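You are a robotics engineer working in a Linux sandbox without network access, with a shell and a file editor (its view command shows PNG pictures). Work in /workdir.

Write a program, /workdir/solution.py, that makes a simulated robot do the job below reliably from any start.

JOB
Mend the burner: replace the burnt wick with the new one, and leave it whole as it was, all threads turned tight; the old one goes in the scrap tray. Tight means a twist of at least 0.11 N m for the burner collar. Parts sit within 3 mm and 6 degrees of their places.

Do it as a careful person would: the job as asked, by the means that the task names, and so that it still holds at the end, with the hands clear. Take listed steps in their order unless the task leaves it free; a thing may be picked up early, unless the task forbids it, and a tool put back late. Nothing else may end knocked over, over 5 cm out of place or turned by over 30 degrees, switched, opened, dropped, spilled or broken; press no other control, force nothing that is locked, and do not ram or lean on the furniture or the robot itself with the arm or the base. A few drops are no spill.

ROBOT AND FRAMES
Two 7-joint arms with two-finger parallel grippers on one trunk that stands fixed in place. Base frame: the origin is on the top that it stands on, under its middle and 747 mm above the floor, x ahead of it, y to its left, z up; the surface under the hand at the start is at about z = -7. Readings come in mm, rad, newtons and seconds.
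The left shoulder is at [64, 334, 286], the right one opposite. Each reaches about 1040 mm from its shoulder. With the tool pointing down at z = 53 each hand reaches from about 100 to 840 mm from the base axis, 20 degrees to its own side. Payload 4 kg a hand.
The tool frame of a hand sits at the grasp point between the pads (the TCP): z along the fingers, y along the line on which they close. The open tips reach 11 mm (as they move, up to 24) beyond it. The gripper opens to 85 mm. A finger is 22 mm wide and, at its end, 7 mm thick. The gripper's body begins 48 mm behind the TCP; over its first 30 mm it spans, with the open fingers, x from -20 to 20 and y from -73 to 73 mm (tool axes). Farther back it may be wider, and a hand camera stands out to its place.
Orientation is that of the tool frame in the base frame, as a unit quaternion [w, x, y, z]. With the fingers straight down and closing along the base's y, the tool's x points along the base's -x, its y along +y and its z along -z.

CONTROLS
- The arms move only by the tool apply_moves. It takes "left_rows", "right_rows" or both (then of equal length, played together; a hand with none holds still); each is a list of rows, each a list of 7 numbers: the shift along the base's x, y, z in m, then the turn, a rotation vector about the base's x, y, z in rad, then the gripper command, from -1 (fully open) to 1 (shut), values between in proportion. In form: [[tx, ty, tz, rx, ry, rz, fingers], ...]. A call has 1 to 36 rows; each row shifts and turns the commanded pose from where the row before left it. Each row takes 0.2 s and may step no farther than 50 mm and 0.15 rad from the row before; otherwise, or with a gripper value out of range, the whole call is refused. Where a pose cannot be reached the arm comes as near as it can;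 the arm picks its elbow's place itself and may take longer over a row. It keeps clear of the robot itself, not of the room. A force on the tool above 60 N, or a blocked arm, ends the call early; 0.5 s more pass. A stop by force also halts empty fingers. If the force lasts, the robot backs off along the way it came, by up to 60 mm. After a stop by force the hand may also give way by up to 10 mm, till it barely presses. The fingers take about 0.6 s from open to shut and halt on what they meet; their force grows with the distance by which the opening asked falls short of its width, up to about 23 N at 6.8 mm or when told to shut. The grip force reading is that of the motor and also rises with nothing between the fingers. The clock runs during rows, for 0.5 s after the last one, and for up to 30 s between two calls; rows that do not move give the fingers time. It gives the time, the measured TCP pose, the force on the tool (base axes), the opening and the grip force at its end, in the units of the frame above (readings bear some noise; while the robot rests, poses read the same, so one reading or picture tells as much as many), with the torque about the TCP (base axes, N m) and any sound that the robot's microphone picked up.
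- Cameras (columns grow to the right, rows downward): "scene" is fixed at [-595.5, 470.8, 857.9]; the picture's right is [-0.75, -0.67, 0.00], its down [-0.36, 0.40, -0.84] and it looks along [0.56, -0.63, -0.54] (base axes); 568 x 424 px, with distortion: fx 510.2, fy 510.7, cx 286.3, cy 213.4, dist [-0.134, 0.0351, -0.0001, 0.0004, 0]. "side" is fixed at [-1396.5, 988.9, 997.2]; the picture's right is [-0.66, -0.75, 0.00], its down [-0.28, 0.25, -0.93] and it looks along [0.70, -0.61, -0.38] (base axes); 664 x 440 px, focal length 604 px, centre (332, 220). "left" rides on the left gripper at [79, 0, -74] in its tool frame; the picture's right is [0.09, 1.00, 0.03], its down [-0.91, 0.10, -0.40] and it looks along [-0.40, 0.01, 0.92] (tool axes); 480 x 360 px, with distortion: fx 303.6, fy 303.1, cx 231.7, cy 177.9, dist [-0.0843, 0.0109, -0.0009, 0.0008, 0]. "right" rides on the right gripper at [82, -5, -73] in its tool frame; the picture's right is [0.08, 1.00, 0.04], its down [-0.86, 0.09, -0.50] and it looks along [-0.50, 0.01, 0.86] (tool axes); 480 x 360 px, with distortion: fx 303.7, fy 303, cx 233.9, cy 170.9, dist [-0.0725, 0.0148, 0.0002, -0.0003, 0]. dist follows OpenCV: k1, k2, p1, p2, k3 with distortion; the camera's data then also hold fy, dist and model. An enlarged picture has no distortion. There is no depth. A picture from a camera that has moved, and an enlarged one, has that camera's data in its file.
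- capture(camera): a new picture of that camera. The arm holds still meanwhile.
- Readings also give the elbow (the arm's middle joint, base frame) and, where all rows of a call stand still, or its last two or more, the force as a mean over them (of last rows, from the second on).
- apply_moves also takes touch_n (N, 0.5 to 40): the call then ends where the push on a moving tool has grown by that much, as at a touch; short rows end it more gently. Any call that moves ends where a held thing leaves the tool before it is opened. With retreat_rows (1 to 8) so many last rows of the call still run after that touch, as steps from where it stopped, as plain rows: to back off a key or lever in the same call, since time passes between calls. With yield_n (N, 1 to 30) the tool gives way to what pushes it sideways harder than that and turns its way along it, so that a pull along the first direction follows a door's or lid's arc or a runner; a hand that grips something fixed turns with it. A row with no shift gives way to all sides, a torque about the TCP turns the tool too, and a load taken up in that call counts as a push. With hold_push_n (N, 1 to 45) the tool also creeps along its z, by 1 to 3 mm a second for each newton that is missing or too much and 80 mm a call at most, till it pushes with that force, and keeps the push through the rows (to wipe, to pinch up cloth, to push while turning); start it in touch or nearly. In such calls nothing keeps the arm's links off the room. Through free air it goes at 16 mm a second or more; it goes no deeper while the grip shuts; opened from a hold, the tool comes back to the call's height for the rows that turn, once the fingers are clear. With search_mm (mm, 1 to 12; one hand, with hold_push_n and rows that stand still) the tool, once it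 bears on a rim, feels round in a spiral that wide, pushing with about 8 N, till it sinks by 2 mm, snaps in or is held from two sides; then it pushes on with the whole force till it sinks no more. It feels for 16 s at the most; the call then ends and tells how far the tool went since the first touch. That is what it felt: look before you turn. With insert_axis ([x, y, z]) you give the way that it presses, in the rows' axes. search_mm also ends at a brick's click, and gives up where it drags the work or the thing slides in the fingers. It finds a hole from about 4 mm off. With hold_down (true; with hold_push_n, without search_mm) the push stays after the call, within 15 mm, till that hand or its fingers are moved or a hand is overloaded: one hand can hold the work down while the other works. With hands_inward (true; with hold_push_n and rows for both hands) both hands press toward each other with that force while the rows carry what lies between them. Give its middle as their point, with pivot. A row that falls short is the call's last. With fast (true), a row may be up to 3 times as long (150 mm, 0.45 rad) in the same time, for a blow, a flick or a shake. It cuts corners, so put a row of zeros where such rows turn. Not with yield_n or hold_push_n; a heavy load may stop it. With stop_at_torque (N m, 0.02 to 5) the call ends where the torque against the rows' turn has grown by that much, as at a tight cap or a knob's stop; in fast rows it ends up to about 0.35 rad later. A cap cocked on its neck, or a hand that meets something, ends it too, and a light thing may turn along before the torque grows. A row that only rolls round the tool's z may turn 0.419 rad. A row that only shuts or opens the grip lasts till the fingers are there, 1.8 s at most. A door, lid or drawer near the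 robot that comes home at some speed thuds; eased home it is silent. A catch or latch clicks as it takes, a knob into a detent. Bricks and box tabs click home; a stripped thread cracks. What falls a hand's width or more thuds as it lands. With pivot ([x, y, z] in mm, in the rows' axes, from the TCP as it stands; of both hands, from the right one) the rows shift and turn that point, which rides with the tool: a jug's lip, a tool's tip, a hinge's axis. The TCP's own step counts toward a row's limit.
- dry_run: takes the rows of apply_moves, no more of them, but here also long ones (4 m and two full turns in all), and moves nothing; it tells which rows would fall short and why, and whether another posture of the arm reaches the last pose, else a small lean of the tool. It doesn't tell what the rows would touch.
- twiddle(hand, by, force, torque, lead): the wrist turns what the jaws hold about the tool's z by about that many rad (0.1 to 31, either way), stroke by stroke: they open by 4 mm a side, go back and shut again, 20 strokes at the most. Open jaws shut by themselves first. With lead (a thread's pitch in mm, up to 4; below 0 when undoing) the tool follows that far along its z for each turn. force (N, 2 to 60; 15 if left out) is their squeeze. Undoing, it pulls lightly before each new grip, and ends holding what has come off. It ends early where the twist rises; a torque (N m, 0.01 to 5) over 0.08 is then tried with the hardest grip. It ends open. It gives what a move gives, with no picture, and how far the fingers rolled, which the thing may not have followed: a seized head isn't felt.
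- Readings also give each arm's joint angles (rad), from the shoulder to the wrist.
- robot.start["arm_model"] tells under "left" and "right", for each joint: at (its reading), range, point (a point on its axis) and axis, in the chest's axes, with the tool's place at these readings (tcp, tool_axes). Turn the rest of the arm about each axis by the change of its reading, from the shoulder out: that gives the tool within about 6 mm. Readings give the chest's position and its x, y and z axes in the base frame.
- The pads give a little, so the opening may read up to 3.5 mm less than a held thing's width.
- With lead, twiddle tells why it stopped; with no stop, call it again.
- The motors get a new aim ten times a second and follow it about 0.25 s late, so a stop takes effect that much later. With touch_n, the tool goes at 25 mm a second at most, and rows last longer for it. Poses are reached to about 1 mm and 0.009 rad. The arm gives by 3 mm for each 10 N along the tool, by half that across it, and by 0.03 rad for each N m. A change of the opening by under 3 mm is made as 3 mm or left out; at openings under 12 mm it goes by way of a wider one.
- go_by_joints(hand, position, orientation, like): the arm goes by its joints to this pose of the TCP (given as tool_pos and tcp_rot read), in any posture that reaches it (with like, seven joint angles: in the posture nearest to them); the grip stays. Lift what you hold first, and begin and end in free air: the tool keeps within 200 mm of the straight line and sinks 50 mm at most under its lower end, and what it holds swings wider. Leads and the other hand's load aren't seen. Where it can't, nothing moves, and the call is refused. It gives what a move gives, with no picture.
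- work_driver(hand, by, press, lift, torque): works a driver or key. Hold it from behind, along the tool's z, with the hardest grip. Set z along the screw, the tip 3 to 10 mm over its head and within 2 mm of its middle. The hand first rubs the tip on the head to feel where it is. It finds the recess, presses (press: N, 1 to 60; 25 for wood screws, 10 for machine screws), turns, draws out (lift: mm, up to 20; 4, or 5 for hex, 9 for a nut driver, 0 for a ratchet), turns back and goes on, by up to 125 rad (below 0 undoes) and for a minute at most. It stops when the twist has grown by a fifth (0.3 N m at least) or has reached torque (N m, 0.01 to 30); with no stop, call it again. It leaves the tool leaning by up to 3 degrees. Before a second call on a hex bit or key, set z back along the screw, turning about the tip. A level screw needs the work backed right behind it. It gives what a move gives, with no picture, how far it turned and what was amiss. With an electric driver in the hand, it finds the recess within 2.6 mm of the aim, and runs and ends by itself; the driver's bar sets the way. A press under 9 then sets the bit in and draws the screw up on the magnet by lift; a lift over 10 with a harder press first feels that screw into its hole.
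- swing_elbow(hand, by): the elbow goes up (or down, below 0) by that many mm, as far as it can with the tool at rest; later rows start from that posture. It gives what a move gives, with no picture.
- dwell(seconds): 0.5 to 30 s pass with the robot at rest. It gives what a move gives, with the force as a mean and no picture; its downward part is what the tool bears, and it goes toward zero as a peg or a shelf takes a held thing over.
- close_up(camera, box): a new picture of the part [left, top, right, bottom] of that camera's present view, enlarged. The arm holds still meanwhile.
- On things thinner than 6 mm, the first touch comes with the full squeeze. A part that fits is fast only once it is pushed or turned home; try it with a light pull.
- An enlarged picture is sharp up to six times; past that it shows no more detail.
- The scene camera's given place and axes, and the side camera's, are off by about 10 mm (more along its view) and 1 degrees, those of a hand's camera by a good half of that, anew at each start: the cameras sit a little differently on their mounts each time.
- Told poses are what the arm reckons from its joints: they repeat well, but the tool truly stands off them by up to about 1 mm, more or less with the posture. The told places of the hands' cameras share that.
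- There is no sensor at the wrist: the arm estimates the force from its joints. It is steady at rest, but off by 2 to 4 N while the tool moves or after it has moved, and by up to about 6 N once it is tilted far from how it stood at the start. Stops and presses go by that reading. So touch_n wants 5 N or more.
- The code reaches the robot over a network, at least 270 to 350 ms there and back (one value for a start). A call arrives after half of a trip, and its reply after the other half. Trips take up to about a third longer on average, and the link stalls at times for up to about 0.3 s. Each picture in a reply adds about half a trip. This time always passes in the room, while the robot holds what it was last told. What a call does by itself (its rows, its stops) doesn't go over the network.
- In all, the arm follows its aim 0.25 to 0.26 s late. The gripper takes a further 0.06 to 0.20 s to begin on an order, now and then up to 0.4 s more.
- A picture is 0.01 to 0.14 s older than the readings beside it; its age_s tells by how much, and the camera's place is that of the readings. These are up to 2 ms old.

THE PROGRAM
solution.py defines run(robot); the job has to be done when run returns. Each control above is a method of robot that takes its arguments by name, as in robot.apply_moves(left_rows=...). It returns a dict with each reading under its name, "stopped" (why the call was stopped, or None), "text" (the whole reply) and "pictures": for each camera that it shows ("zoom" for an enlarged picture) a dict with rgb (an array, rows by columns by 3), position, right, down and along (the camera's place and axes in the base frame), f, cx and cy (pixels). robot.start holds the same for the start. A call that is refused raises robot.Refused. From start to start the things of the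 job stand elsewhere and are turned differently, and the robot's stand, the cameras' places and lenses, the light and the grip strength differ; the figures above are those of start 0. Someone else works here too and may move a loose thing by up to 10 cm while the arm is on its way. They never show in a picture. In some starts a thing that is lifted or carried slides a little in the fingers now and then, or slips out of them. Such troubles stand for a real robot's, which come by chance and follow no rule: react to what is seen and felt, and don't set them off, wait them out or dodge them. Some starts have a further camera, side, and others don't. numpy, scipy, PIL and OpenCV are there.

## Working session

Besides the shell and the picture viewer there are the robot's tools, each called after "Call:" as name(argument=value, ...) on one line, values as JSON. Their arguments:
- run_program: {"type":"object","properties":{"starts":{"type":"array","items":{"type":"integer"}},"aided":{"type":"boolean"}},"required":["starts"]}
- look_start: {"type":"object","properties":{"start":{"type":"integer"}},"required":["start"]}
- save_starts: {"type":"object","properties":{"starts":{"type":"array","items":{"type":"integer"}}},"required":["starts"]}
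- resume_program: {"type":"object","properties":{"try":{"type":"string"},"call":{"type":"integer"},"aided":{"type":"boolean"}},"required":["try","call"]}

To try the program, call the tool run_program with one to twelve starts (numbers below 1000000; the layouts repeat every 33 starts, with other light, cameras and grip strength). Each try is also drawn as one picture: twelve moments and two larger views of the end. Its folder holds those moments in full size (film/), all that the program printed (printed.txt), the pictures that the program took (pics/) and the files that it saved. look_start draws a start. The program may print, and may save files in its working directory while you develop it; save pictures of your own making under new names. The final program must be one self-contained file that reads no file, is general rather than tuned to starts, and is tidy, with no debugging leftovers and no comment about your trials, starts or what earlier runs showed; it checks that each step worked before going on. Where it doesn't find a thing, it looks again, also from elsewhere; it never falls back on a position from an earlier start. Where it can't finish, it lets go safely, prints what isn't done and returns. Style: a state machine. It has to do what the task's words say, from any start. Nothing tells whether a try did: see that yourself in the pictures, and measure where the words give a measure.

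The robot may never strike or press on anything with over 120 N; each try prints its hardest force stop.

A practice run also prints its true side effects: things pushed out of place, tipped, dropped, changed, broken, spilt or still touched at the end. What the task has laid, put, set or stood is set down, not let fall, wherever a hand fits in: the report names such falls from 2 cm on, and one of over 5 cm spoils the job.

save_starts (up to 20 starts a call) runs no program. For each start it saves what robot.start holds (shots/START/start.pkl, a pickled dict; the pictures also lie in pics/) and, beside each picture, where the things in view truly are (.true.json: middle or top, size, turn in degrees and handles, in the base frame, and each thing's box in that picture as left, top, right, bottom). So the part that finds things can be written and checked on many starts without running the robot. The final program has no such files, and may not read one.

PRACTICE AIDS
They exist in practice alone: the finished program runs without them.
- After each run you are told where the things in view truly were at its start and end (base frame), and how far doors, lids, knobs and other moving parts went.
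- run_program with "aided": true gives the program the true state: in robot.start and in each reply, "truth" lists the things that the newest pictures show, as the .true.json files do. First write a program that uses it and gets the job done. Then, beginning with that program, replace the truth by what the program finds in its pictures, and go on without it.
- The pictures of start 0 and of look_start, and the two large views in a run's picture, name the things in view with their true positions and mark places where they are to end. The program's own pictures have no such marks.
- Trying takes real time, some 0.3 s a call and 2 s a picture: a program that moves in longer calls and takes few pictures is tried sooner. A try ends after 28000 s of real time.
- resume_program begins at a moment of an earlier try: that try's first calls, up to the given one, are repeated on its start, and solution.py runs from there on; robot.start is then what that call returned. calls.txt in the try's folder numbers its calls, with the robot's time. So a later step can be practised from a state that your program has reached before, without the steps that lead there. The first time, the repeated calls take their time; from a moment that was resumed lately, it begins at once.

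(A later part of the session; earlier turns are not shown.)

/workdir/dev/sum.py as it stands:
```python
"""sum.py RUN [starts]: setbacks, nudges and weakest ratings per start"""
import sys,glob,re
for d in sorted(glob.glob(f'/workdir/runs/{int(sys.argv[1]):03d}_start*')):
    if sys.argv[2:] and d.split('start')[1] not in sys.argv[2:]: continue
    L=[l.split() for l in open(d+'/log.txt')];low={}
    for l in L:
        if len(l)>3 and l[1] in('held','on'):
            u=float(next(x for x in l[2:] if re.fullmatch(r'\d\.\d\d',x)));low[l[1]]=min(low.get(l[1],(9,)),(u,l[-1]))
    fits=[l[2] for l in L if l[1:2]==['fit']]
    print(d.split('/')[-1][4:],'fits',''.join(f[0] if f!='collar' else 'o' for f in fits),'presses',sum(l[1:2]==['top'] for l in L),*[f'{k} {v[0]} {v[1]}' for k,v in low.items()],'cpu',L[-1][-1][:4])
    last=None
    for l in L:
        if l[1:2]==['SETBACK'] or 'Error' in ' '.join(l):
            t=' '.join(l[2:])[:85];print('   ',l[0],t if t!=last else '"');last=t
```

Call:
run_program(starts=[0,11,31,18,16,26,4,7,6,15], aided=true)

```text
start 0: the program ran to its end; ended at 654 s after 293 calls; force stops 0; side effects: none; picture: runs/034_start0/film.png
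truly, at the start (base frame, mm): burner jar middle [45.0, -189.0, 28.0], turned -104.0 degrees; new wick middle [-9.0, -544.0, 2.0], turned 118.0 degrees; wind guard middle [45.0, -189.0, 69.0], turned -104.0 degrees; snuffer cap middle [45.0, -189.0, 91.0], turned -104.0 degrees; scrap tray top [193.0, -90.0, -3.0], turned -104.0 degrees; leaflet middle [435.0, -317.0, 131.0], turned -77.0 degrees; mould carton middle [626.0, 137.0, 31.0], turned -100.0 degrees; thumb nut middle [449.0, 185.0, 17.0], turned -41.0 degrees; rubber pad middle [329.0, 167.0, 9.0], turned -44.0 degrees; thumb nut middle [413.0, 216.0, 17.0], turned -41.0 degrees; wooden block middle [329.0, 167.0, -1.0], turned -44.0 degrees
truly, at the end (base frame, mm): burner jar middle [45.0, -189.0, 28.0], turned -104.0 degrees; new wick middle [-9.0, -544.0, 2.0], turned 118.0 degrees; wind guard middle [45.0, -189.0, 69.0], turned -104.0 degrees; snuffer cap middle [45.0, -189.0, 91.0], turned -104.0 degrees; burner collar middle [45.0, -189.0, 61.0], turned -104.0 degrees; scrap tray top [193.0, -90.0, -3.0], turned -104.0 degrees
Not done: lay new wick ready, and all that follows (there is no free way for the left arm).

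start 11: the program ran to its end; ended at 1945 s after 939 calls; force stops 0; side effects: none; picture: runs/034_start11/film.png
truly, at the start (base frame, mm): burner jar middle [214.0, -378.0, 29.0], turned 5.0 degrees; new wick middle [345.0, -276.0, 5.0], turned -125.0 degrees; wind guard middle [214.0, -378.0, 65.0], turned 5.0 degrees; snuffer cap middle [214.0, -378.0, 85.0], turned 5.0 degrees; burner collar middle [214.0, -378.0, 58.0], turned 5.0 degrees; scrap tray top [262.0, -136.0, 1.0], turned -67.0 degrees; wick stand middle [251.0, -572.0, 16.0], turned -129.0 degrees; leaflet middle [513.0, -178.0, 125.0], turned -79.0 degrees; rubber pad middle [325.0, 105.0, 12.0], turned -78.0 degrees; mould carton middle [544.0, 201.0, 30.0], turned -83.0 degrees; wooden block middle [325.0, 105.0, 3.0], turned -78.0 degrees; thumb nut middle [357.0, 190.0, 20.0], turned -50.0 degrees; scrap tray middle [262.0, -136.0, 9.0], turned -67.0 degrees; thumb nut middle [328.0, 226.0, 20.0], turned -50.0 degrees
truly, at the end (base frame, mm): burner jar middle [223.0, -339.0, 29.0], turned -128.0 degrees; new wick middle [223.0, -339.0, 47.0], turned -149.0 degrees; wind guard middle [223.0, -339.0, 65.0], turned -26.0 degrees; snuffer cap middle [222.0, -339.0, 85.0], turned 0.0 degrees; burner collar middle [223.0, -339.0, 58.0], turned -128.0 degrees; burnt wick middle [270.0, -135.0, 9.0], turned -90.0 degrees; scrap tray top [262.0, -136.0, 1.0], turned -67.0 degrees
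The burner is mended and the burnt wick lies in the scrap tray.

start 31: the program ran to its end; ended at 1599 s after 737 calls; force stops 0; side effects: none; picture: runs/034_start31/film.png
truly, at the start (base frame, mm): burner jar middle [197.0, -335.0, 32.0], turned -87.0 degrees; new wick middle [220.0, -436.0, 6.0], turned 42.0 degrees; wind guard middle [197.0, -335.0, 73.0], turned -87.0 degrees; snuffer cap middle [197.0, -335.0, 96.0], turned -87.0 degrees; burnt wick middle [197.0, -335.0, 53.0], turned -87.0 degrees; scrap tray top [287.0, -143.0, 1.0], turned -76.0 degrees; wick stand middle [339.0, -595.0, 18.0], turned -138.0 degrees; rubber pad middle [408.0, 49.0, 11.0], turned -58.0 degrees; leaflet middle [571.0, -285.0, 127.0], turned -70.0 degrees; wooden block middle [408.0, 49.0, 2.0], turned -58.0 degrees; mould carton middle [568.0, 147.0, 33.0], turned -136.0 degrees; scrap tray middle [287.0, -143.0, 10.0], turned -76.0 degrees; thumb nut middle [333.0, 206.0, 19.0], turned -109.0 degrees
truly, at the end (base frame, mm): burner jar middle [200.0, -338.0, 32.0], turned -104.0 degrees; new wick middle [200.0, -337.0, 53.0], turned -50.0 degrees; wind guard middle [200.0, -337.0, 73.0], turned -122.0 degrees; snuffer cap middle [199.0, -337.0, 96.0], turned -97.0 degrees; burner collar middle [200.0, -338.0, 66.0], turned -20.0 degrees; burnt wick middle [290.0, -157.0, 10.0], turned -169.0 degrees; scrap tray top [287.0, -143.0, 1.0], turned -76.0 degrees
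The burner is mended and the burnt wick lies in the scrap tray.

start 18: the program ran to its end; ended at 1537 s after 740 calls; force stops 0; side effects: none; picture: runs/034_start18/film.png
truly, at the start (base frame, mm): burner jar middle [202.0, -236.0, 30.0], turned -87.0 degrees; new wick middle [11.0, -178.0, 5.0], turned -158.0 degrees; wind guard middle [202.0, -236.0, 68.0], turned -87.0 degrees; snuffer cap middle [202.0, -236.0, 89.0], turned -87.0 degrees; burner collar middle [202.0, -236.0, 61.0], turned -87.0 degrees; scrap tray top [185.0, -119.0, 1.0], turned 90.0 degrees; leaflet middle [456.0, -114.0, 129.0], turned -98.0 degrees; wick stand middle [185.0, -455.0, 16.0], turned -44.0 degrees; rubber pad middle [379.0, 207.0, 12.0], turned -95.0 degrees
truly, at the end (base frame, mm): burner jar middle [202.0, -236.0, 30.0], turned -87.0 degrees; new wick middle [202.0, -236.0, 49.0], turned -88.0 degrees; wind guard middle [202.0, -236.0, 68.0], turned -145.0 degrees; snuffer cap middle [202.0, -235.0, 89.0], turned -87.0 degrees; burner collar middle [202.0, -236.0, 61.0], turned 38.0 degrees; burnt wick middle [179.0, -133.0, 9.0], turned 165.0 degrees; scrap tray top [185.0, -119.0, 1.0], turned 90.0 degrees
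The burner is mended and the burnt wick lies in the scrap tray.

start 16: the program ran to its end; ended at 465 s after 258 calls; force stops 0; side effects: none; picture: runs/034_start16/film.png
truly, at the start (base frame, mm): burner jar middle [110.0, -51.0, 23.0], turned 2.0 degrees; new wick middle [119.0, -153.0, -1.0], turned -36.0 degrees; wind guard middle [110.0, -51.0, 60.0], turned 2.0 degrees; snuffer cap middle [110.0, -51.0, 80.0], turned 2.0 degrees; burner collar middle [110.0, -51.0, 53.0], turned 2.0 degrees; scrap tray top [213.0, 150.0, -5.0], turned -86.0 degrees; leaflet middle [410.0, -110.0, 128.0], turned -97.0 degrees; mould carton middle [575.0, 344.0, 28.0], turned -138.0 degrees; wick stand middle [192.0, -246.0, 10.0], turned -90.0 degrees; rubber pad middle [340.0, 301.0, 7.0], turned -96.0 degrees
truly, at the end (base frame, mm): burner jar middle [110.0, -51.0, 23.0], turned 2.0 degrees; new wick middle [212.0, -16.0, -1.0], turned 0.0 degrees; wind guard middle [110.0, -51.0, 60.0], turned 2.0 degrees; snuffer cap middle [110.0, -52.0, 80.0], turned 1.0 degrees; burner collar middle [110.0, -51.0, 53.0], turned 2.0 degrees; scrap tray top [213.0, 150.0, -5.0], turned -86.0 degrees
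Not done: take cap off, and all that follows (the fingers did not get the cap).

start 26: the program ran to its end; ended at 1357 s after 599 calls; force stops 0; side effects: none; picture: runs/034_start26/film.png
truly, at the start (base frame, mm): burner jar middle [316.0, -89.0, 24.0], turned -129.0 degrees; new wick middle [251.0, -200.0, -1.0], turned -96.0 degrees; wind guard middle [316.0, -89.0, 63.0], turned -129.0 degrees; snuffer cap middle [316.0, -89.0, 85.0], turned -129.0 degrees; burner collar middle [316.0, -89.0, 56.0], turned -129.0 degrees; scrap tray top [122.0, -109.0, -6.0], turned -169.0 degrees; leaflet middle [458.0, 6.0, 120.0], turned -84.0 degrees; wick stand middle [218.0, -293.0, 10.0], turned -42.0 degrees
truly, at the end (base frame, mm): burner jar middle [317.0, -90.0, 24.0], turned -128.0 degrees; new wick middle [317.0, -89.0, 44.0], turned -37.0 degrees; wind guard middle [317.0, -90.0, 63.0], turned -129.0 degrees; snuffer cap middle [316.0, -90.0, 85.0], turned -128.0 degrees; burner collar middle [317.0, -90.0, 56.0], turned 113.0 degrees; burnt wick middle [107.0, -114.0, 3.0], turned 15.0 degrees; scrap tray top [122.0, -109.0, -6.0], turned -169.0 degrees
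The collar is turned down hard, but the jar was not seen to turn with it.
The burner is mended and the burnt wick lies in the scrap tray.

start 4: the program ran to its end; ended at 1274 s after 580 calls; force stops 0; side effects: none; picture: runs/034_start4/film.png
truly, at the start (base frame, mm): burner jar middle [199.0, -562.0, 28.0], turned -77.0 degrees; new wick middle [311.0, -647.0, 3.0], turned 168.0 degrees; wind guard middle [199.0, -562.0, 66.0], turned -77.0 degrees; snuffer cap middle [199.0, -562.0, 87.0], turned -77.0 degrees; burner collar middle [199.0, -562.0, 59.0], turned -77.0 degrees; burnt wick middle [199.0, -562.0, 47.0], turned -77.0 degrees; scrap tray top [315.0, -404.0, -2.0], turned -83.0 degrees; wick stand middle [337.0, -867.0, 14.0], turned -87.0 degrees; guide pin middle [326.0, 6.0, 20.0], turned -100.0 degrees; thumb nut middle [318.0, -36.0, 19.0], turned -100.0 degrees; guide pin middle [334.0, 48.0, 20.0], turned -100.0 degrees; thumb nut middle [309.0, -86.0, 19.0], turned -100.0 degrees; pin block middle [321.0, -20.0, 3.0], turned -100.0 degrees; leaflet middle [534.0, 236.0, 129.0], turned -78.0 degrees; mould carton middle [631.0, -125.0, 30.0], turned -105.0 degrees; rubber pad middle [383.0, -174.0, 10.0], turned -78.0 degrees
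truly, at the end (base frame, mm): burner jar middle [199.0, -562.0, 28.0], turned -76.0 degrees; new wick middle [199.0, -562.0, 47.0], turned 161.0 degrees; wind guard middle [199.0, -562.0, 66.0], turned -63.0 degrees; snuffer cap middle [199.0, -562.0, 87.0], turned -77.0 degrees; burner collar middle [199.0, -562.0, 59.0], turned 6.0 degrees; burnt wick middle [310.0, -390.0, 7.0], turned 26.0 degrees; scrap tray top [315.0, -404.0, -2.0], turned -83.0 degrees
The collar is turned down hard, but the jar was not seen to turn with it.
The burner is mended and the burnt wick lies in the scrap tray.

start 7: the program ran to its end; ended at 1038 s after 485 calls; force stops 0; side effects: none; picture: runs/034_start7/film.png
truly, at the start (base frame, mm): burner jar middle [181.0, -129.0, 30.0], turned -91.0 degrees; new wick middle [176.0, 0.0, 4.0], turned 30.0 degrees; wind guard middle [181.0, -129.0, 70.0], turned -91.0 degrees; snuffer cap middle [181.0, -129.0, 92.0], turned -91.0 degrees; burner collar middle [181.0, -129.0, 63.0], turned -91.0 degrees; scrap tray top [203.0, 139.0, -1.0], turned -81.0 degrees; leaflet middle [387.0, 93.0, 122.0], turned -82.0 degrees
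truly, at the end (base frame, mm): burner jar middle [181.0, -129.0, 30.0], turned -93.0 degrees; new wick middle [181.0, -129.0, 50.0], turned -44.0 degrees; wind guard middle [181.0, -130.0, 70.0], turned -106.0 degrees; snuffer cap middle [181.0, -130.0, 92.0], turned -107.0 degrees; burner collar middle [181.0, -129.0, 63.0], turned 79.0 degrees; burnt wick middle [201.0, 152.0, 8.0], turned 12.0 degrees; scrap tray top [203.0, 139.0, -1.0], turned -81.0 degrees
The burner is mended and the burnt wick lies in the scrap tray.

start 6: the program ran to its end; ended at 1033 s after 467 calls; force stops 0; side effects: none; picture: runs/034_start6/film.png
truly, at the start (base frame, mm): burner jar middle [440.0, -729.0, 31.0], turned -105.0 degrees; new wick middle [361.0, -555.0, 6.0], turned 98.0 degrees; wind guard middle [440.0, -729.0, 70.0], turned -105.0 degrees; snuffer cap middle [440.0, -729.0, 91.0], turned -105.0 degrees; burner collar middle [440.0, -729.0, 63.0], turned -105.0 degrees; burnt wick middle [440.0, -729.0, 50.0], turned -105.0 degrees; scrap tray top [412.0, -372.0, 2.0], turned -56.0 degrees; thumb nut middle [362.0, -36.0, 21.0], turned -69.0 degrees; mould carton middle [586.0, -10.0, 32.0], turned -94.0 degrees; rubber pad middle [398.0, -144.0, 12.0], turned -56.0 degrees; thumb nut middle [346.0, 7.0, 21.0], turned -69.0 degrees; wooden block middle [398.0, -144.0, 3.0], turned -56.0 degrees; guide pin middle [332.0, 43.0, 20.0], turned -69.0 degrees; pin block middle [340.0, 21.0, 5.0], turned -69.0 degrees; guide pin middle [318.0, 79.0, 20.0], turned -69.0 degrees; cover plate middle [207.0, -78.0, 11.0], turned -74.0 degrees
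truly, at the end (base frame, mm): burner jar middle [441.0, -729.0, 31.0], turned -108.0 degrees; new wick middle [440.0, -729.0, 50.0], turned 44.0 degrees; wind guard middle [441.0, -729.0, 70.0], turned -105.0 degrees; snuffer cap middle [441.0, -729.0, 91.0], turned -105.0 degrees; burner collar middle [441.0, -729.0, 63.0], turned 119.0 degrees; burnt wick middle [405.0, -361.0, 10.0], turned 17.0 degrees; scrap tray top [412.0, -372.0, 2.0], turned -56.0 degrees
The burner is mended and the burnt wick lies in the scrap tray.

start 15: the program ran to its end; ended at 1757 s after 843 calls; force stops 0; side effects: none; picture: runs/034_start15/film.png
truly, at the start (base frame, mm): burner jar middle [91.0, -219.0, 25.0], turned -124.0 degrees; new wick middle [157.0, -275.0, 1.0], turned 60.0 degrees; wind guard middle [91.0, -219.0, 63.0], turned -124.0 degrees; snuffer cap middle [91.0, -219.0, 84.0], turned -124.0 degrees; burner collar middle [91.0, -219.0, 56.0], turned -124.0 degrees; scrap tray top [229.0, -83.0, -4.0], turned -112.0 degrees; leaflet middle [432.0, -215.0, 129.0], turned -88.0 degrees; rubber pad middle [409.0, 90.0, 7.0], turned -93.0 degrees; thumb nut middle [422.0, 176.0, 16.0], turned -104.0 degrees; mould carton middle [644.0, 125.0, 29.0], turned -109.0 degrees; thumb nut middle [434.0, 223.0, 16.0], turned -104.0 degrees; scrap tray middle [229.0, -83.0, 5.0], turned -112.0 degrees
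truly, at the end (base frame, mm): burner jar middle [141.0, -221.0, 25.0], turned -112.0 degrees; new wick middle [221.0, -51.0, 5.0], turned -127.0 degrees; wind guard middle [-41.0, -238.0, 13.0], turned -138.0 degrees; snuffer cap middle [216.0, -233.0, 14.0], turned -124.0 degrees; burner collar middle [192.0, -302.0, -1.0], turned 31.0 degrees; burnt wick middle [224.0, -93.0, 5.0], turned 52.0 degrees; scrap tray top [229.0, -83.0, -4.0], turned -112.0 degrees
Not done: put new wick in, and all that follows (the new wick is nowhere to be seen).
```

```bash
cd /workdir; python dev/sum.py 34
```

```text
start0 fits  presses 0 cpu 140.
    #193 lay_new_wick_ready there is no free way for the left arm
    #226 "
    #258 "
    #293 "
start11 fits nogc presses 6 held 0.56 d46 on 0.78 d54 cpu 311.
    #522 tighten_collar stopped in row 2 (left hand): the held thing left the tool; the comman
    #713 check_work the old wick is not where it was
    #810 "
start15 fits  presses 0 held 0.63 d56 cpu 453.
    #203 unscrew_collar there is no free way for the left arm
    #404 put_new_wick_in stopped (left hand): the held thing left the tool; the commanded pose
    #530 put_new_wick_in the new wick is not where it was
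    #587 "
    #840 put_new_wick_in the new wick is nowhere to be seen
start16 fits  presses 0 held 0.56 d16 on 0.77 d21 cpu 79.0
    #164 take_cap_off the fingers did not get the cap
    #192 "
    #222 "
    #252 "
start18 fits nogc presses 3 held 0.72 d58 on 0.81 d62 cpu 186.
    #308 take_collar_off the collar does not come off the jar
    #564 put_guard_on the guard is not where it was
start26 fits nogc presses 6 held 0.49 d44 on 0.72 d48 cpu 225.
    #530 check_work the old wick is not where it was
start31 fits nogc presses 4 held 0.66 d64 on 0.81 d68 cpu 182.
    #551 tighten_collar the jar is not where it was
start4 fits nogc presses 6 held 0.49 d55 on 0.73 d59 cpu 166.
    #66 measure there is no free way for the right arm
start6 fits nogc presses 1 held 0.46 d43 on 0.71 d46 cpu 135.
start7 fits nogc presses 1 held 0.59 d40 on 0.67 d43 cpu 140.
```

```bash
cd /workdir && wc -l dev/src/* && cat dev/src/a_head.py dev/src/b_chain.py dev/src/c_room.py
```

```text
   91 dev/src/a_head.py
  104 dev/src/b_chain.py
   51 dev/src/c_room.py
  244 dev/src/d_arm.py
  162 dev/src/e_view.py
  258 dev/src/f_solid.py
  365 dev/src/g_bench.py
  317 dev/src/h_hands.py
  376 dev/src/i_job.py
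 1968 total
"""Mend the spirit burner: change its burnt wick for the new one.

Lengths are in mm and angles in rad, in the base frame unless said otherwise.
"""
import collections
import itertools

import cv2
import numpy as np
from scipy import ndimage
from scipy.spatial import ConvexHull, cKDTree
from scipy.spatial.transform import Rotation

UP = np.array([0.0, 0.0, 1.0])
LEVEL = np.eye(3)[:2]
AZIMUTHS = np.arange(24) * np.pi / 12


class Setback(Exception):
    """A step did not work; the state machine looks again and has another try."""


class Stuck(Setback):
    """A part does not come off."""


class OutOfReach(Setback):
    """The arm has no posture in which it could do the step."""


# ---------------------------------------------------------------- geometry

def unit(v):
    return v / np.maximum(np.linalg.norm(v, axis=-1, keepdims=True), 1e-9)


def norm(v):
    return np.linalg.norm(v, axis=-1)


def apart(a, b):
    """The distance between points as seen from above."""
    return norm((a - b)[..., :2])


def ramp(value, zero, one):
    return np.clip((value - zero) / (one - zero), 0, 1)


def wrap(angle):
    return (angle + np.pi) % (2 * np.pi) - np.pi


def rot(vector):
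    return Rotation.from_rotvec(vector).as_matrix()


def rotvec(matrix):
    return Rotation.from_matrix(matrix).as_rotvec()


def rot_z(a):
    c, s = np.cos(a), np.sin(a)
    return np.array([[c, -s, 0.0], [s, c, 0.0], [0.0, 0.0, 1.0]])


def rot_y(a):
    c, s = np.cos(a), np.sin(a)
    return np.array([[c, 0.0, s], [0.0, 1.0, 0.0], [-s, 0.0, c]])


def heading(azimuth):
    return np.array([np.cos(azimuth), np.sin(azimuth), 0.0])


def azimuth_of(v):
    return np.arctan2(v[1], v[0])


def angle_between(a, b):
    return np.arctan2(norm(np.cross(a, b)), a @ b)


def swing(a, b):
    """The shortest turn that takes direction a to direction b."""
    return rot(unit(np.cross(a, b)) * angle_between(a, b))


def tool_down(azimuth, pitch=0.0):
    """Fingers down with the camera towards azimuth; pitch swings the fingers that way."""
    return rot_z(azimuth) @ rot_y(-pitch) @ np.diag([1.0, -1.0, -1.0])


# ---------------------------------------------------------------- the robot's shape

def beads(a, b, radius, count):
    """A row of spheres (x, y, z, radius) from a to b."""
    return np.column_stack([np.linspace(a, b, count), np.full(count, float(radius))])


MAST = np.vstack([beads([0, 0, 15], [0, 0, 75], 54, 3),
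                  beads([38, -12, 112], [-110, -12, 125], 22, 9),
                  beads([38, 12, 112], [-110, 12, 125], 22, 9),
                  beads([-22, 0, 125], [-172, 0, 736], 26, 28),
                  beads([-130, -30, 815], [-130, 30, 815], 70, 2)])
HAND = np.vstack([beads([0, 0, -105], [0, 0, -280], 42, 6),
                  beads([0, -22, -72], [0, 22, -72], 25, 3),
                  beads([88, 0, -90], [60, 0, -125], 27, 2),
                  beads([62, -28, -160], [62, 28, -160], 25, 3),
                  beads([-48, 0, -100], [-48, 0, -115], 27, 2)])


def tip_reach(gap):
    """How far the finger tips stand out beyond the TCP at this opening."""
    return 24.0 - 13.0 * (gap / 85.0) ** 2


def finger_beads(gap):
    out, tip = gap / 2, tip_reach(gap)
    one = np.vstack([beads([-6, out + 4, tip - 5], [6, out + 4, tip - 5], 6, 2),
                     beads([0, out + 7, tip - 18], [0, out + 12, tip - 40], 13, 2),
                     beads([0, out + 18, tip - 55], [0, 42 + out / 3, -72], 19, 2)])
    return np.vstack([one, one * [1, -1, 1, 1]])


def dots(points):
    return np.column_stack([points, np.zeros(len(points))])


def carried(spheres, tcp, tool):
    """Spheres given in the tool frame, at each of a stack of poses."""
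    placed = np.repeat(spheres[None], len(tcp), axis=0)
    placed[..., :3] = tcp[:, None] + spheres[:, :3] @ tool.transpose(0, 2, 1)
    return placed


def room_between(a, b):
    """The room that each sphere of a has from the nearest one of b; either may be a stack of sets."""
    b = np.swapaxes(b, -1, -2)
    squares = ((a[..., :3] ** 2).sum(-1, keepdims=True) + (b[..., :3, :] ** 2).sum(-2, keepdims=True)
               - 2 * a[..., :3] @ b[..., :3, :])
    return (np.sqrt(np.maximum(squares, 0)) - a[..., 3:] - b[..., 3:, :]).min(-1)


class Chain:
    """Kinematics of one arm. The methods take a stack of postures."""

    def __init__(self, start, name):
        model = start["arm_model"][name]
        frame, origin = np.array(start["chest axes"]), np.array(start["chest position"])
        self.at = np.array(model["at"])
        self.low, self.high = np.array(model["range"]).T
        self.points = np.array(model["point"]) @ frame + origin
        self.axes = unit(np.array(model["axis"]) @ frame)
        self.tcp = np.array(model["tcp"]) @ frame + origin
        self.tool = rot(rotvec((np.array(model["tool_axes"]) @ frame).T))
        self.foot = self.points[0] * [1, 1, 0]
        self.column = beads(self.foot, self.foot + self.points[1, 2] * UP, 56, 9)

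    def forward(self, q):
        """Points on the joints' axes, those axes, the TCP and the tool's orientation."""
        turn, shift = np.broadcast_to(np.eye(3), (len(q), 3, 3)), np.zeros((len(q), 3))
        points, axes = np.empty((2, len(q), 7, 3))
        for j, angle in enumerate((q - self.at).T[:, :, None, None]):
            points[:, j], axes[:, j] = turn @ self.points[j] + shift, turn @ self.axes[j]
            k = np.cross(np.eye(3), self.axes[j])
            turn = turn @ (np.eye(3) + np.sin(angle) * k + (1 - np.cos(angle)) * (k @ k))
            shift = points[:, j] - turn @ self.points[j]
        return points, axes, turn @ self.tcp + shift, turn @ self.tool

    def solve(self, q, pos, tool, rounds, keep_off=None):
        """Move the postures towards the poses by least joint motion; also give what is left over."""
        for _ in range(rounds):
            points, axes, tcp, turn = self.forward(q)
            miss = np.hstack([(pos - tcp) / 1000, rotvec(tool @ turn.transpose(0, 2, 1))])
            jacobian = np.concatenate([np.cross(axes, tcp[:, None] - points) / 1000, axes], axis=2)
            square = jacobian.transpose(0, 2, 1) @ jacobian + 1e-5 * np.eye(6)
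            step = (jacobian @ np.linalg.solve(square, miss[..., None]))[..., 0]
            q = q + step / np.maximum(1, np.abs(step).max(1, keepdims=True) / 0.7)
            if keep_off is not None:
                q = np.clip(wrap(q), self.low + keep_off, self.high - keep_off)
        return q, np.abs(miss).max(1)

    def margin(self, q):
        return np.minimum(q - self.low, self.high - q).min(-1)

    def spheres(self, q, in_hand):
        """Shoulder and upper arm, elbow and forearm, and hand as three stacks of spheres."""
        points, axes, tcp, tool = self.forward(q)
        along, across = np.linspace(0, 1, 7)[1:-1, None], np.array([[-24.0], [24.0]])
        parts = [np.hstack([points[:, [j]] + across * axes[:, [j]],
                            points[:, [j]] * (1 - along) + points[:, [j + 2]] * along]) for j in (1, 3)]
        parts[1] = np.hstack([parts[1], points[:, [5]] + across * axes[:, [5]]])
        upper, fore = (np.pad(part, ((0, 0), (0, 0), (0, 1)), constant_values=52) for part in parts)
        return upper, fore, carried(in_hand, tcp, tool)


# ---------------------------------------------------------------- the surroundings

class Area:
    """A convex area, seen from above."""

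    def __init__(self, spheres):
        self.corners = np.zeros((0, 2))
        self.widen(spheres)

    def widen(self, spheres):
        places = spheres[:, None, :2] + spheres[:, None, 3:] * np.array([heading(a)[:2] for a in AZIMUTHS[::2]])
        hull = ConvexHull(np.vstack([self.corners, places.reshape(-1, 2)]))
        self.corners, self.sides = hull.points[hull.vertices], hull.equations

    def depth(self, points):
        return -(points[..., :2] @ self.sides[:, :2].T + self.sides[:, 2]).max(-1)


class Room:
    """What the arms keep clear of: the table, the walls, known solids, seen points and all that is unseen."""

    CELL, SPAN, TALLEST, AMPLE = 20.0, 1700.0, 310.0, 45.0

    def __init__(self):
        self.table = 0.0
        self.solids = {}
        self.set_points(np.zeros((0, 3)))
        self.indoors = Area(MAST)
        line = np.arange(-self.SPAN, self.SPAN, self.CELL) + self.CELL / 2
        self.cells = np.stack(np.meshgrid(line, line, [0.0], indexing="ij"), -1)[:, :, 0]
        self.unseen = np.full(self.cells.shape[:2], self.TALLEST)

    def set_points(self, points):
        self.points, self.tree = points, cKDTree(points)

    def unseen_height(self, points):
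        """How high a thing could stand at these places without having been noticed."""
        index = ((points[..., :2] + self.SPAN) / self.CELL).astype(int)
        return self.unseen[index[..., 0], index[..., 1]]

    def clearance(self, spheres, ignore=()):
        """The room, up to AMPLE, that each sphere has."""
        above = spheres[..., 2] - self.table - self.unseen_height(spheres)
        room = np.minimum(np.minimum(above, self.indoors.depth(spheres)) - spheres[..., 3], self.AMPLE)
        low = spheres[..., 2] - spheres[..., 3] < self.TALLEST + 2 * self.AMPLE
        near = self.tree.query(spheres[low][:, :3], distance_upper_bound=55 + self.AMPLE)[0]
        room[low] = np.minimum(room[low], near - spheres[low][:, 3])
        solids = [MAST] + [solid for name, solid in self.solids.items() if name not in ignore]
        return np.minimum(room, room_between(spheres, np.vstack(solids)))
```

```bash
cd /workdir && cat dev/src/d_arm.py
```

```text
# ---------------------------------------------------------------- moving an arm

class Arm:
    """One arm with its gripper and camera. It plans on the other arm standing parked."""

    PARKED = np.array([1.0, -0.33, 0.0, 0.6, 0.0, 0.4, 0.0])

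    def __init__(self, robot, name, room):
        self.robot, self.name, self.room = robot, name, room
        self.chain = Chain(robot.start, name)
        self.random = np.random.default_rng(1)
        self.whim = 0.0
        self.load = np.zeros((0, 4))
        self.opening = 85.0
        self.mount, self.calibrated = np.zeros(6), False
        self.read(robot.start)
        self.aim, self.aim_tool = self.pos, self.tool
        self.first_view = View(robot.start["pictures"][name], self)
        self.eye = (self.first_view.pos - self.pos) @ self.tool
        self.gaze = unit(self.first_view.axes @ [0, -0.15, 1]) @ self.tool
        self.plumb = np.arctan2(-self.gaze[0], self.gaze[2])
        self.own = (name, name + " parked")
        room.solids[name + " column"] = self.chain.column
        room.solids[name + " parked"] = np.hstack(self.chain.spheres(self.PARKED[None], self.shape()))[0]
        room.indoors.widen(np.vstack([room.solids[name] + [0, 0, 0, 15], [*self.chain.foot, 220]]))

    def read(self, reply):
        self.reply = reply
        self.pos = np.array(reply[self.name + "_tool_pos"], float)
        self.tool = Rotation.from_quat(np.roll(reply[self.name + "_tcp_rot"], -1)).as_matrix()
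        self.q = np.array(reply[self.name + "_joint angles"], float)
        self.gap = reply[self.name + "_finger_gap"]
        self.force = np.array(reply[self.name + "_contact_force"], float)
        self.torque = np.array(reply[self.name + "_ft_torque"], float)
        self.room.solids[self.name] = np.hstack(self.chain.spheres(self.q[None], self.shape()))[0]

    def shape(self):
        return np.vstack([HAND, finger_beads(self.gap), self.load])

    def clearance(self, q, shape, ignore=()):
        upper, fore, hand = self.chain.spheres(q, shape)
        room = self.room.clearance(np.hstack([upper[:, 4:], fore, hand]), (*self.own, *ignore))
        return np.hstack([room, room_between(upper, hand)])

    # ---- straight moves

    def play(self, steps, **options):
        """Play rows of (shift, turn). True if a touch ended them."""
        grip = float(np.clip(1 - 2 * self.opening / 85, -1, 1))
        for first in range(0, len(steps), 36):
            part = np.array(steps[first:first + 36], float)
            rows = [[*(step[:3] / 1000).tolist(), *step[3:].tolist(), grip] for step in part]
            self.read(self.robot.apply_moves(**{self.name + "_rows": rows}, **options))
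            stopped = self.reply["stopped"] or ("out of reach" if "out of reach" in self.reply["text"] else "")
            if stopped and "touch_n" in options and "as was asked" in stopped:
                way = unit(part[:, :3].sum(0))
                self.aim = self.aim + way * ((self.pos - self.aim) @ way)
                return True
            if stopped:
                self.halted(stopped)
            self.aim = self.aim + part[:, :3].sum(0)
            self.aim_tool = rot(part[:, 3:].sum(0)) @ self.aim_tool
        return False

    def halted(self, why):
        self.aim, self.aim_tool = self.pos, self.tool
        raise (OutOfReach if why == "out of reach" else Setback)(why)

    def move(self, pos, tool=None, step=25.0, **options):
        shift = pos - self.aim
        turn = np.zeros(3) if tool is None else rotvec(tool @ self.aim_tool.T)
        count = int(np.ceil(max(norm(shift) / step, norm(turn) / 0.14, 1)))
        return self.play([np.r_[shift, turn] / count] * count, **options)

    def shift(self, by, **options):
        return self.move(self.aim + by, **options)

    def touch_down(self, pos, beyond):
        """Sink till something bears the tool, which should be at pos. A touch higher up counts if it is felt twice."""
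        last = np.inf
        while self.move(pos - beyond * UP, step=1, touch_n=5):
            if not pos[2] + 2.5 < self.pos[2] < last - 1.5:
                return True
            last = self.pos[2]
            self.shift(2 * UP)
        return False

    def roll(self, angle, wait=0, step=0.2, **options):
        """Turn about the vertical, after so many rows at rest."""
        count = int(np.ceil(abs(angle) / step))
        self.play([np.zeros(6)] * wait + [np.r_[0, 0, 0, UP * angle / max(count, 1)]] * count, **options)

    def grip(self, opening):
        if abs(opening - self.opening) > 0.5:
            self.opening = opening
            self.play([np.zeros(6)])

    # ---- choosing a posture, and getting there

    def choose(self, routes, costs, shape, ignore=()):
        """Of routes (lists of poses joined by straight moves), the best one that the arm can follow.

        Gives its index, the posture to begin it in and its whole cost, or None.
        """
        if not routes:
            return None
        ignore = ("left", "right", *self.own, *ignore)
        pos, tool = (np.array([[pose[k] for pose in route] for route in routes]) for k in (0, 1))
        poses = [(pos[:, 0], tool[:, 0])]
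        for k in range(1, pos.shape[1]):
            shift, turn = pos[:, k] - pos[:, k - 1], rotvec(tool[:, k] @ tool[:, k - 1].transpose(0, 2, 1))
            count = int(np.ceil(max(norm(shift).max() / 35, norm(turn).max() / 0.3, 1)))
            poses += [(pos[:, k - 1] + shift * part, rot(turn * part) @ tool[:, k - 1])
                      for part in np.linspace(0, 1, count + 1)[1:]]
        room = np.min([self.room.clearance(carried(shape, *pose), ignore) for pose in poses], axis=0)
        costs = np.array(costs, float) + self.whim * self.random.random(len(routes))
        order = [i for i in np.argsort(costs + self.crowding(room)) if room[i].min() > 0]
        for first in range(0, len(order), 36):
            index = np.repeat(order[first:first + 36], 30)
            q = self.random.uniform(self.chain.low, self.chain.high, (len(index), 7)) * [1, .5, .7, 1, .7, 1, 1]
            q[::30] = self.q
            q, miss = self.chain.solve(q, pos[index, 0], tool[index, 0], 24, keep_off=0.12)
            begin, margin, space = q, np.full(len(q), 0.5), np.full((len(q), 1), Room.AMPLE)
            good = miss < 1e-3
            for pose in poses:
                index, begin, q, margin, space = (a[good] for a in (index, begin, q, margin, space))
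                if not len(q):
                    break
                last, (q, miss) = q, self.chain.solve(q, pose[0][index], pose[1][index], 2)
                margin = np.minimum(margin, self.chain.margin(q))
                space = np.minimum(space, self.clearance(q, shape, ignore))
                good = (miss < 0.03) & (margin > 0.08) & (space.min(1) > 0) & (np.abs(q - last).max(1) < 0.5)
            else:
                if good.any():
                    elbow, detour = self.chain.forward(q)[0][:, 3, 2], 0.8 if len(self.load) else 0.12
                    total = (costs[index] + self.crowding(space) + 8 * (0.5 - margin) ** 2
                             + (np.maximum(600 - elbow, 0) / 200) ** 2 + detour * norm(begin - self.q))
                    best = np.argmin(np.where(good, total, np.inf))
                    return index[best], begin[best], total[best]
        return None

    @staticmethod
    def crowding(room):
        return ((1 - np.clip(room / 25, 0, 1)) ** 2).sum(-1)

    def joint_path(self, goal):
        """Postures that lead to the goal with room to spare, by two random trees."""
        shape = self.shape()
        ends = np.array([self.q, goal])
        at_ends = self.clearance(ends, shape) - 2

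        def free(a, b):
            q = np.linspace(a, b, int(np.abs(b - a).max() / 0.05) + 2)
            need = np.minimum((at_ends + 20 * norm(q[:, None] - ends)[..., None]).min(1), 25)
            return (self.clearance(q, shape) >= need).all()

        if free(*ends):
            return list(ends)
        trees = [[[ends[0]]], [[ends[1]]]]
        for turn in range(1500):
            mine, other = trees[turn % 2], trees[1 - turn % 2]
            wish = ends[0] + self.random.random() * (goal - ends[0]) + self.random.normal(0, 0.3 + turn / 500, 7)
            wish = np.clip(wish, self.chain.low + 0.12, self.chain.high - 0.12)
            branch = min(mine, key=lambda b: norm(b[-1] - wish))
            new = branch[-1] + (wish - branch[-1]) * min(1, self.random.uniform(0.2, 1.5) / norm(wish - branch[-1]))
            if not free(branch[-1], new):
                continue
            mine.append(branch + [new])
            meet = min(other, key=lambda b: norm(b[-1] - new))
            if free(new, meet[-1]):
                rest = (mine[-1] + meet[::-1])[::1 - 2 * (turn % 2)]
                path = [rest[0]]
                while len(rest) > 1:
                    far = next((k for k in range(len(rest) - 1, 1, -1) if free(rest[0], rest[k])), 1)
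                    rest = rest[far:]
                    path.append(rest[0])
                return path
        raise Setback("there is no free way for the %s arm" % self.name)

    def travel(self, goal, pose=None):
        """Go by the joints to a posture, in hops that are short enough to keep to the checked path."""
        if pose is not None and np.abs(goal - self.q).max() < 0.06:
            self.move(*pose)
            return
        path = self.joint_path(goal)
        hops = [q for a, b in zip(path, path[1:]) for q in np.linspace(a, b, int(np.abs(b - a)[:6].max() / 0.8) + 2)[1:]]
        while hops:
            _, _, (tcp,), (tool,) = self.chain.forward(hops[0][None])
            if pose is not None and len(hops) == 1:
                tcp, tool = pose
            quaternion = np.roll(Rotation.from_matrix(tool).as_quat(), 1)
            try:
                self.read(self.robot.go_by_joints(hand=self.name, position=tcp.tolist(),
                                                  orientation=quaternion.tolist(), like=hops[0].tolist()))
            except self.robot.Refused as refusal:
                if np.abs(hops[0] - self.q).max() < 0.15:
                    raise Setback(str(refusal))
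                hops.insert(0, (self.q + hops[0]) / 2)
                continue
            if self.reply["stopped"]:
                self.halted(self.reply["stopped"])
            self.aim, self.aim_tool = tcp, tool
            hops.pop(0)

    def begin(self, routes, costs, shape=None, ignore=()):
        """Go to the start of the best of the routes and give its index."""
        choice = self.choose(routes, costs, self.shape() if shape is None else shape, ignore)
        if choice is None:
            raise OutOfReach("the %s arm has no room or reach for this step" % self.name)
        self.travel(choice[1], routes[choice[0]][0])
        return choice[0]

    def park(self):
        """Stand upright, out of the other arm's way."""
        if norm(self.chain.forward(self.PARKED[None])[2] - self.pos) > 30:
            self.travel(self.PARKED)

    # ---- looking

    def viewing(self, point, distance, azimuth, pitch):
        """The pose in which the camera has the point in the clear part of its picture."""
        tool = tool_down(azimuth, pitch)
        return point - tool @ (self.eye + distance * self.gaze), tool

    def look(self):
        reply = self.robot.capture(camera=self.name)
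        return View(reply["pictures"][self.name], self)

    def look_closely(self, solid, margin):
        """An enlarged picture of the solid's place."""
        camera, spheres = self.first_view, solid.spheres()
        camera.correct(self.mount)
        sides = camera.axes.T[:2] @ camera.tool @ self.tool.T
        points = np.vstack([spheres[:, :3] + (1.2 * spheres[:, 3:] + margin) * side for side in (*sides, *-sides)])
        pixels = camera.project((points - self.pos) @ self.tool @ camera.tool.T + camera.tcp)
        low, high = np.clip([pixels.min(0), pixels.max(0)], 0, camera.size)
        half = camera.size * np.clip(((high - low) / camera.size).max(), 1 / 6, 1) / 2
        if half[0] > 0.42 * camera.size[0]:
            return self.look()
        middle = np.clip((low + high) / 2, half, camera.size - half)
        box = np.round(np.r_[middle - half, middle + half]).astype(int).tolist()
        return View(self.robot.close_up(camera=self.name, box=box)["pictures"]["zoom"], self)
```

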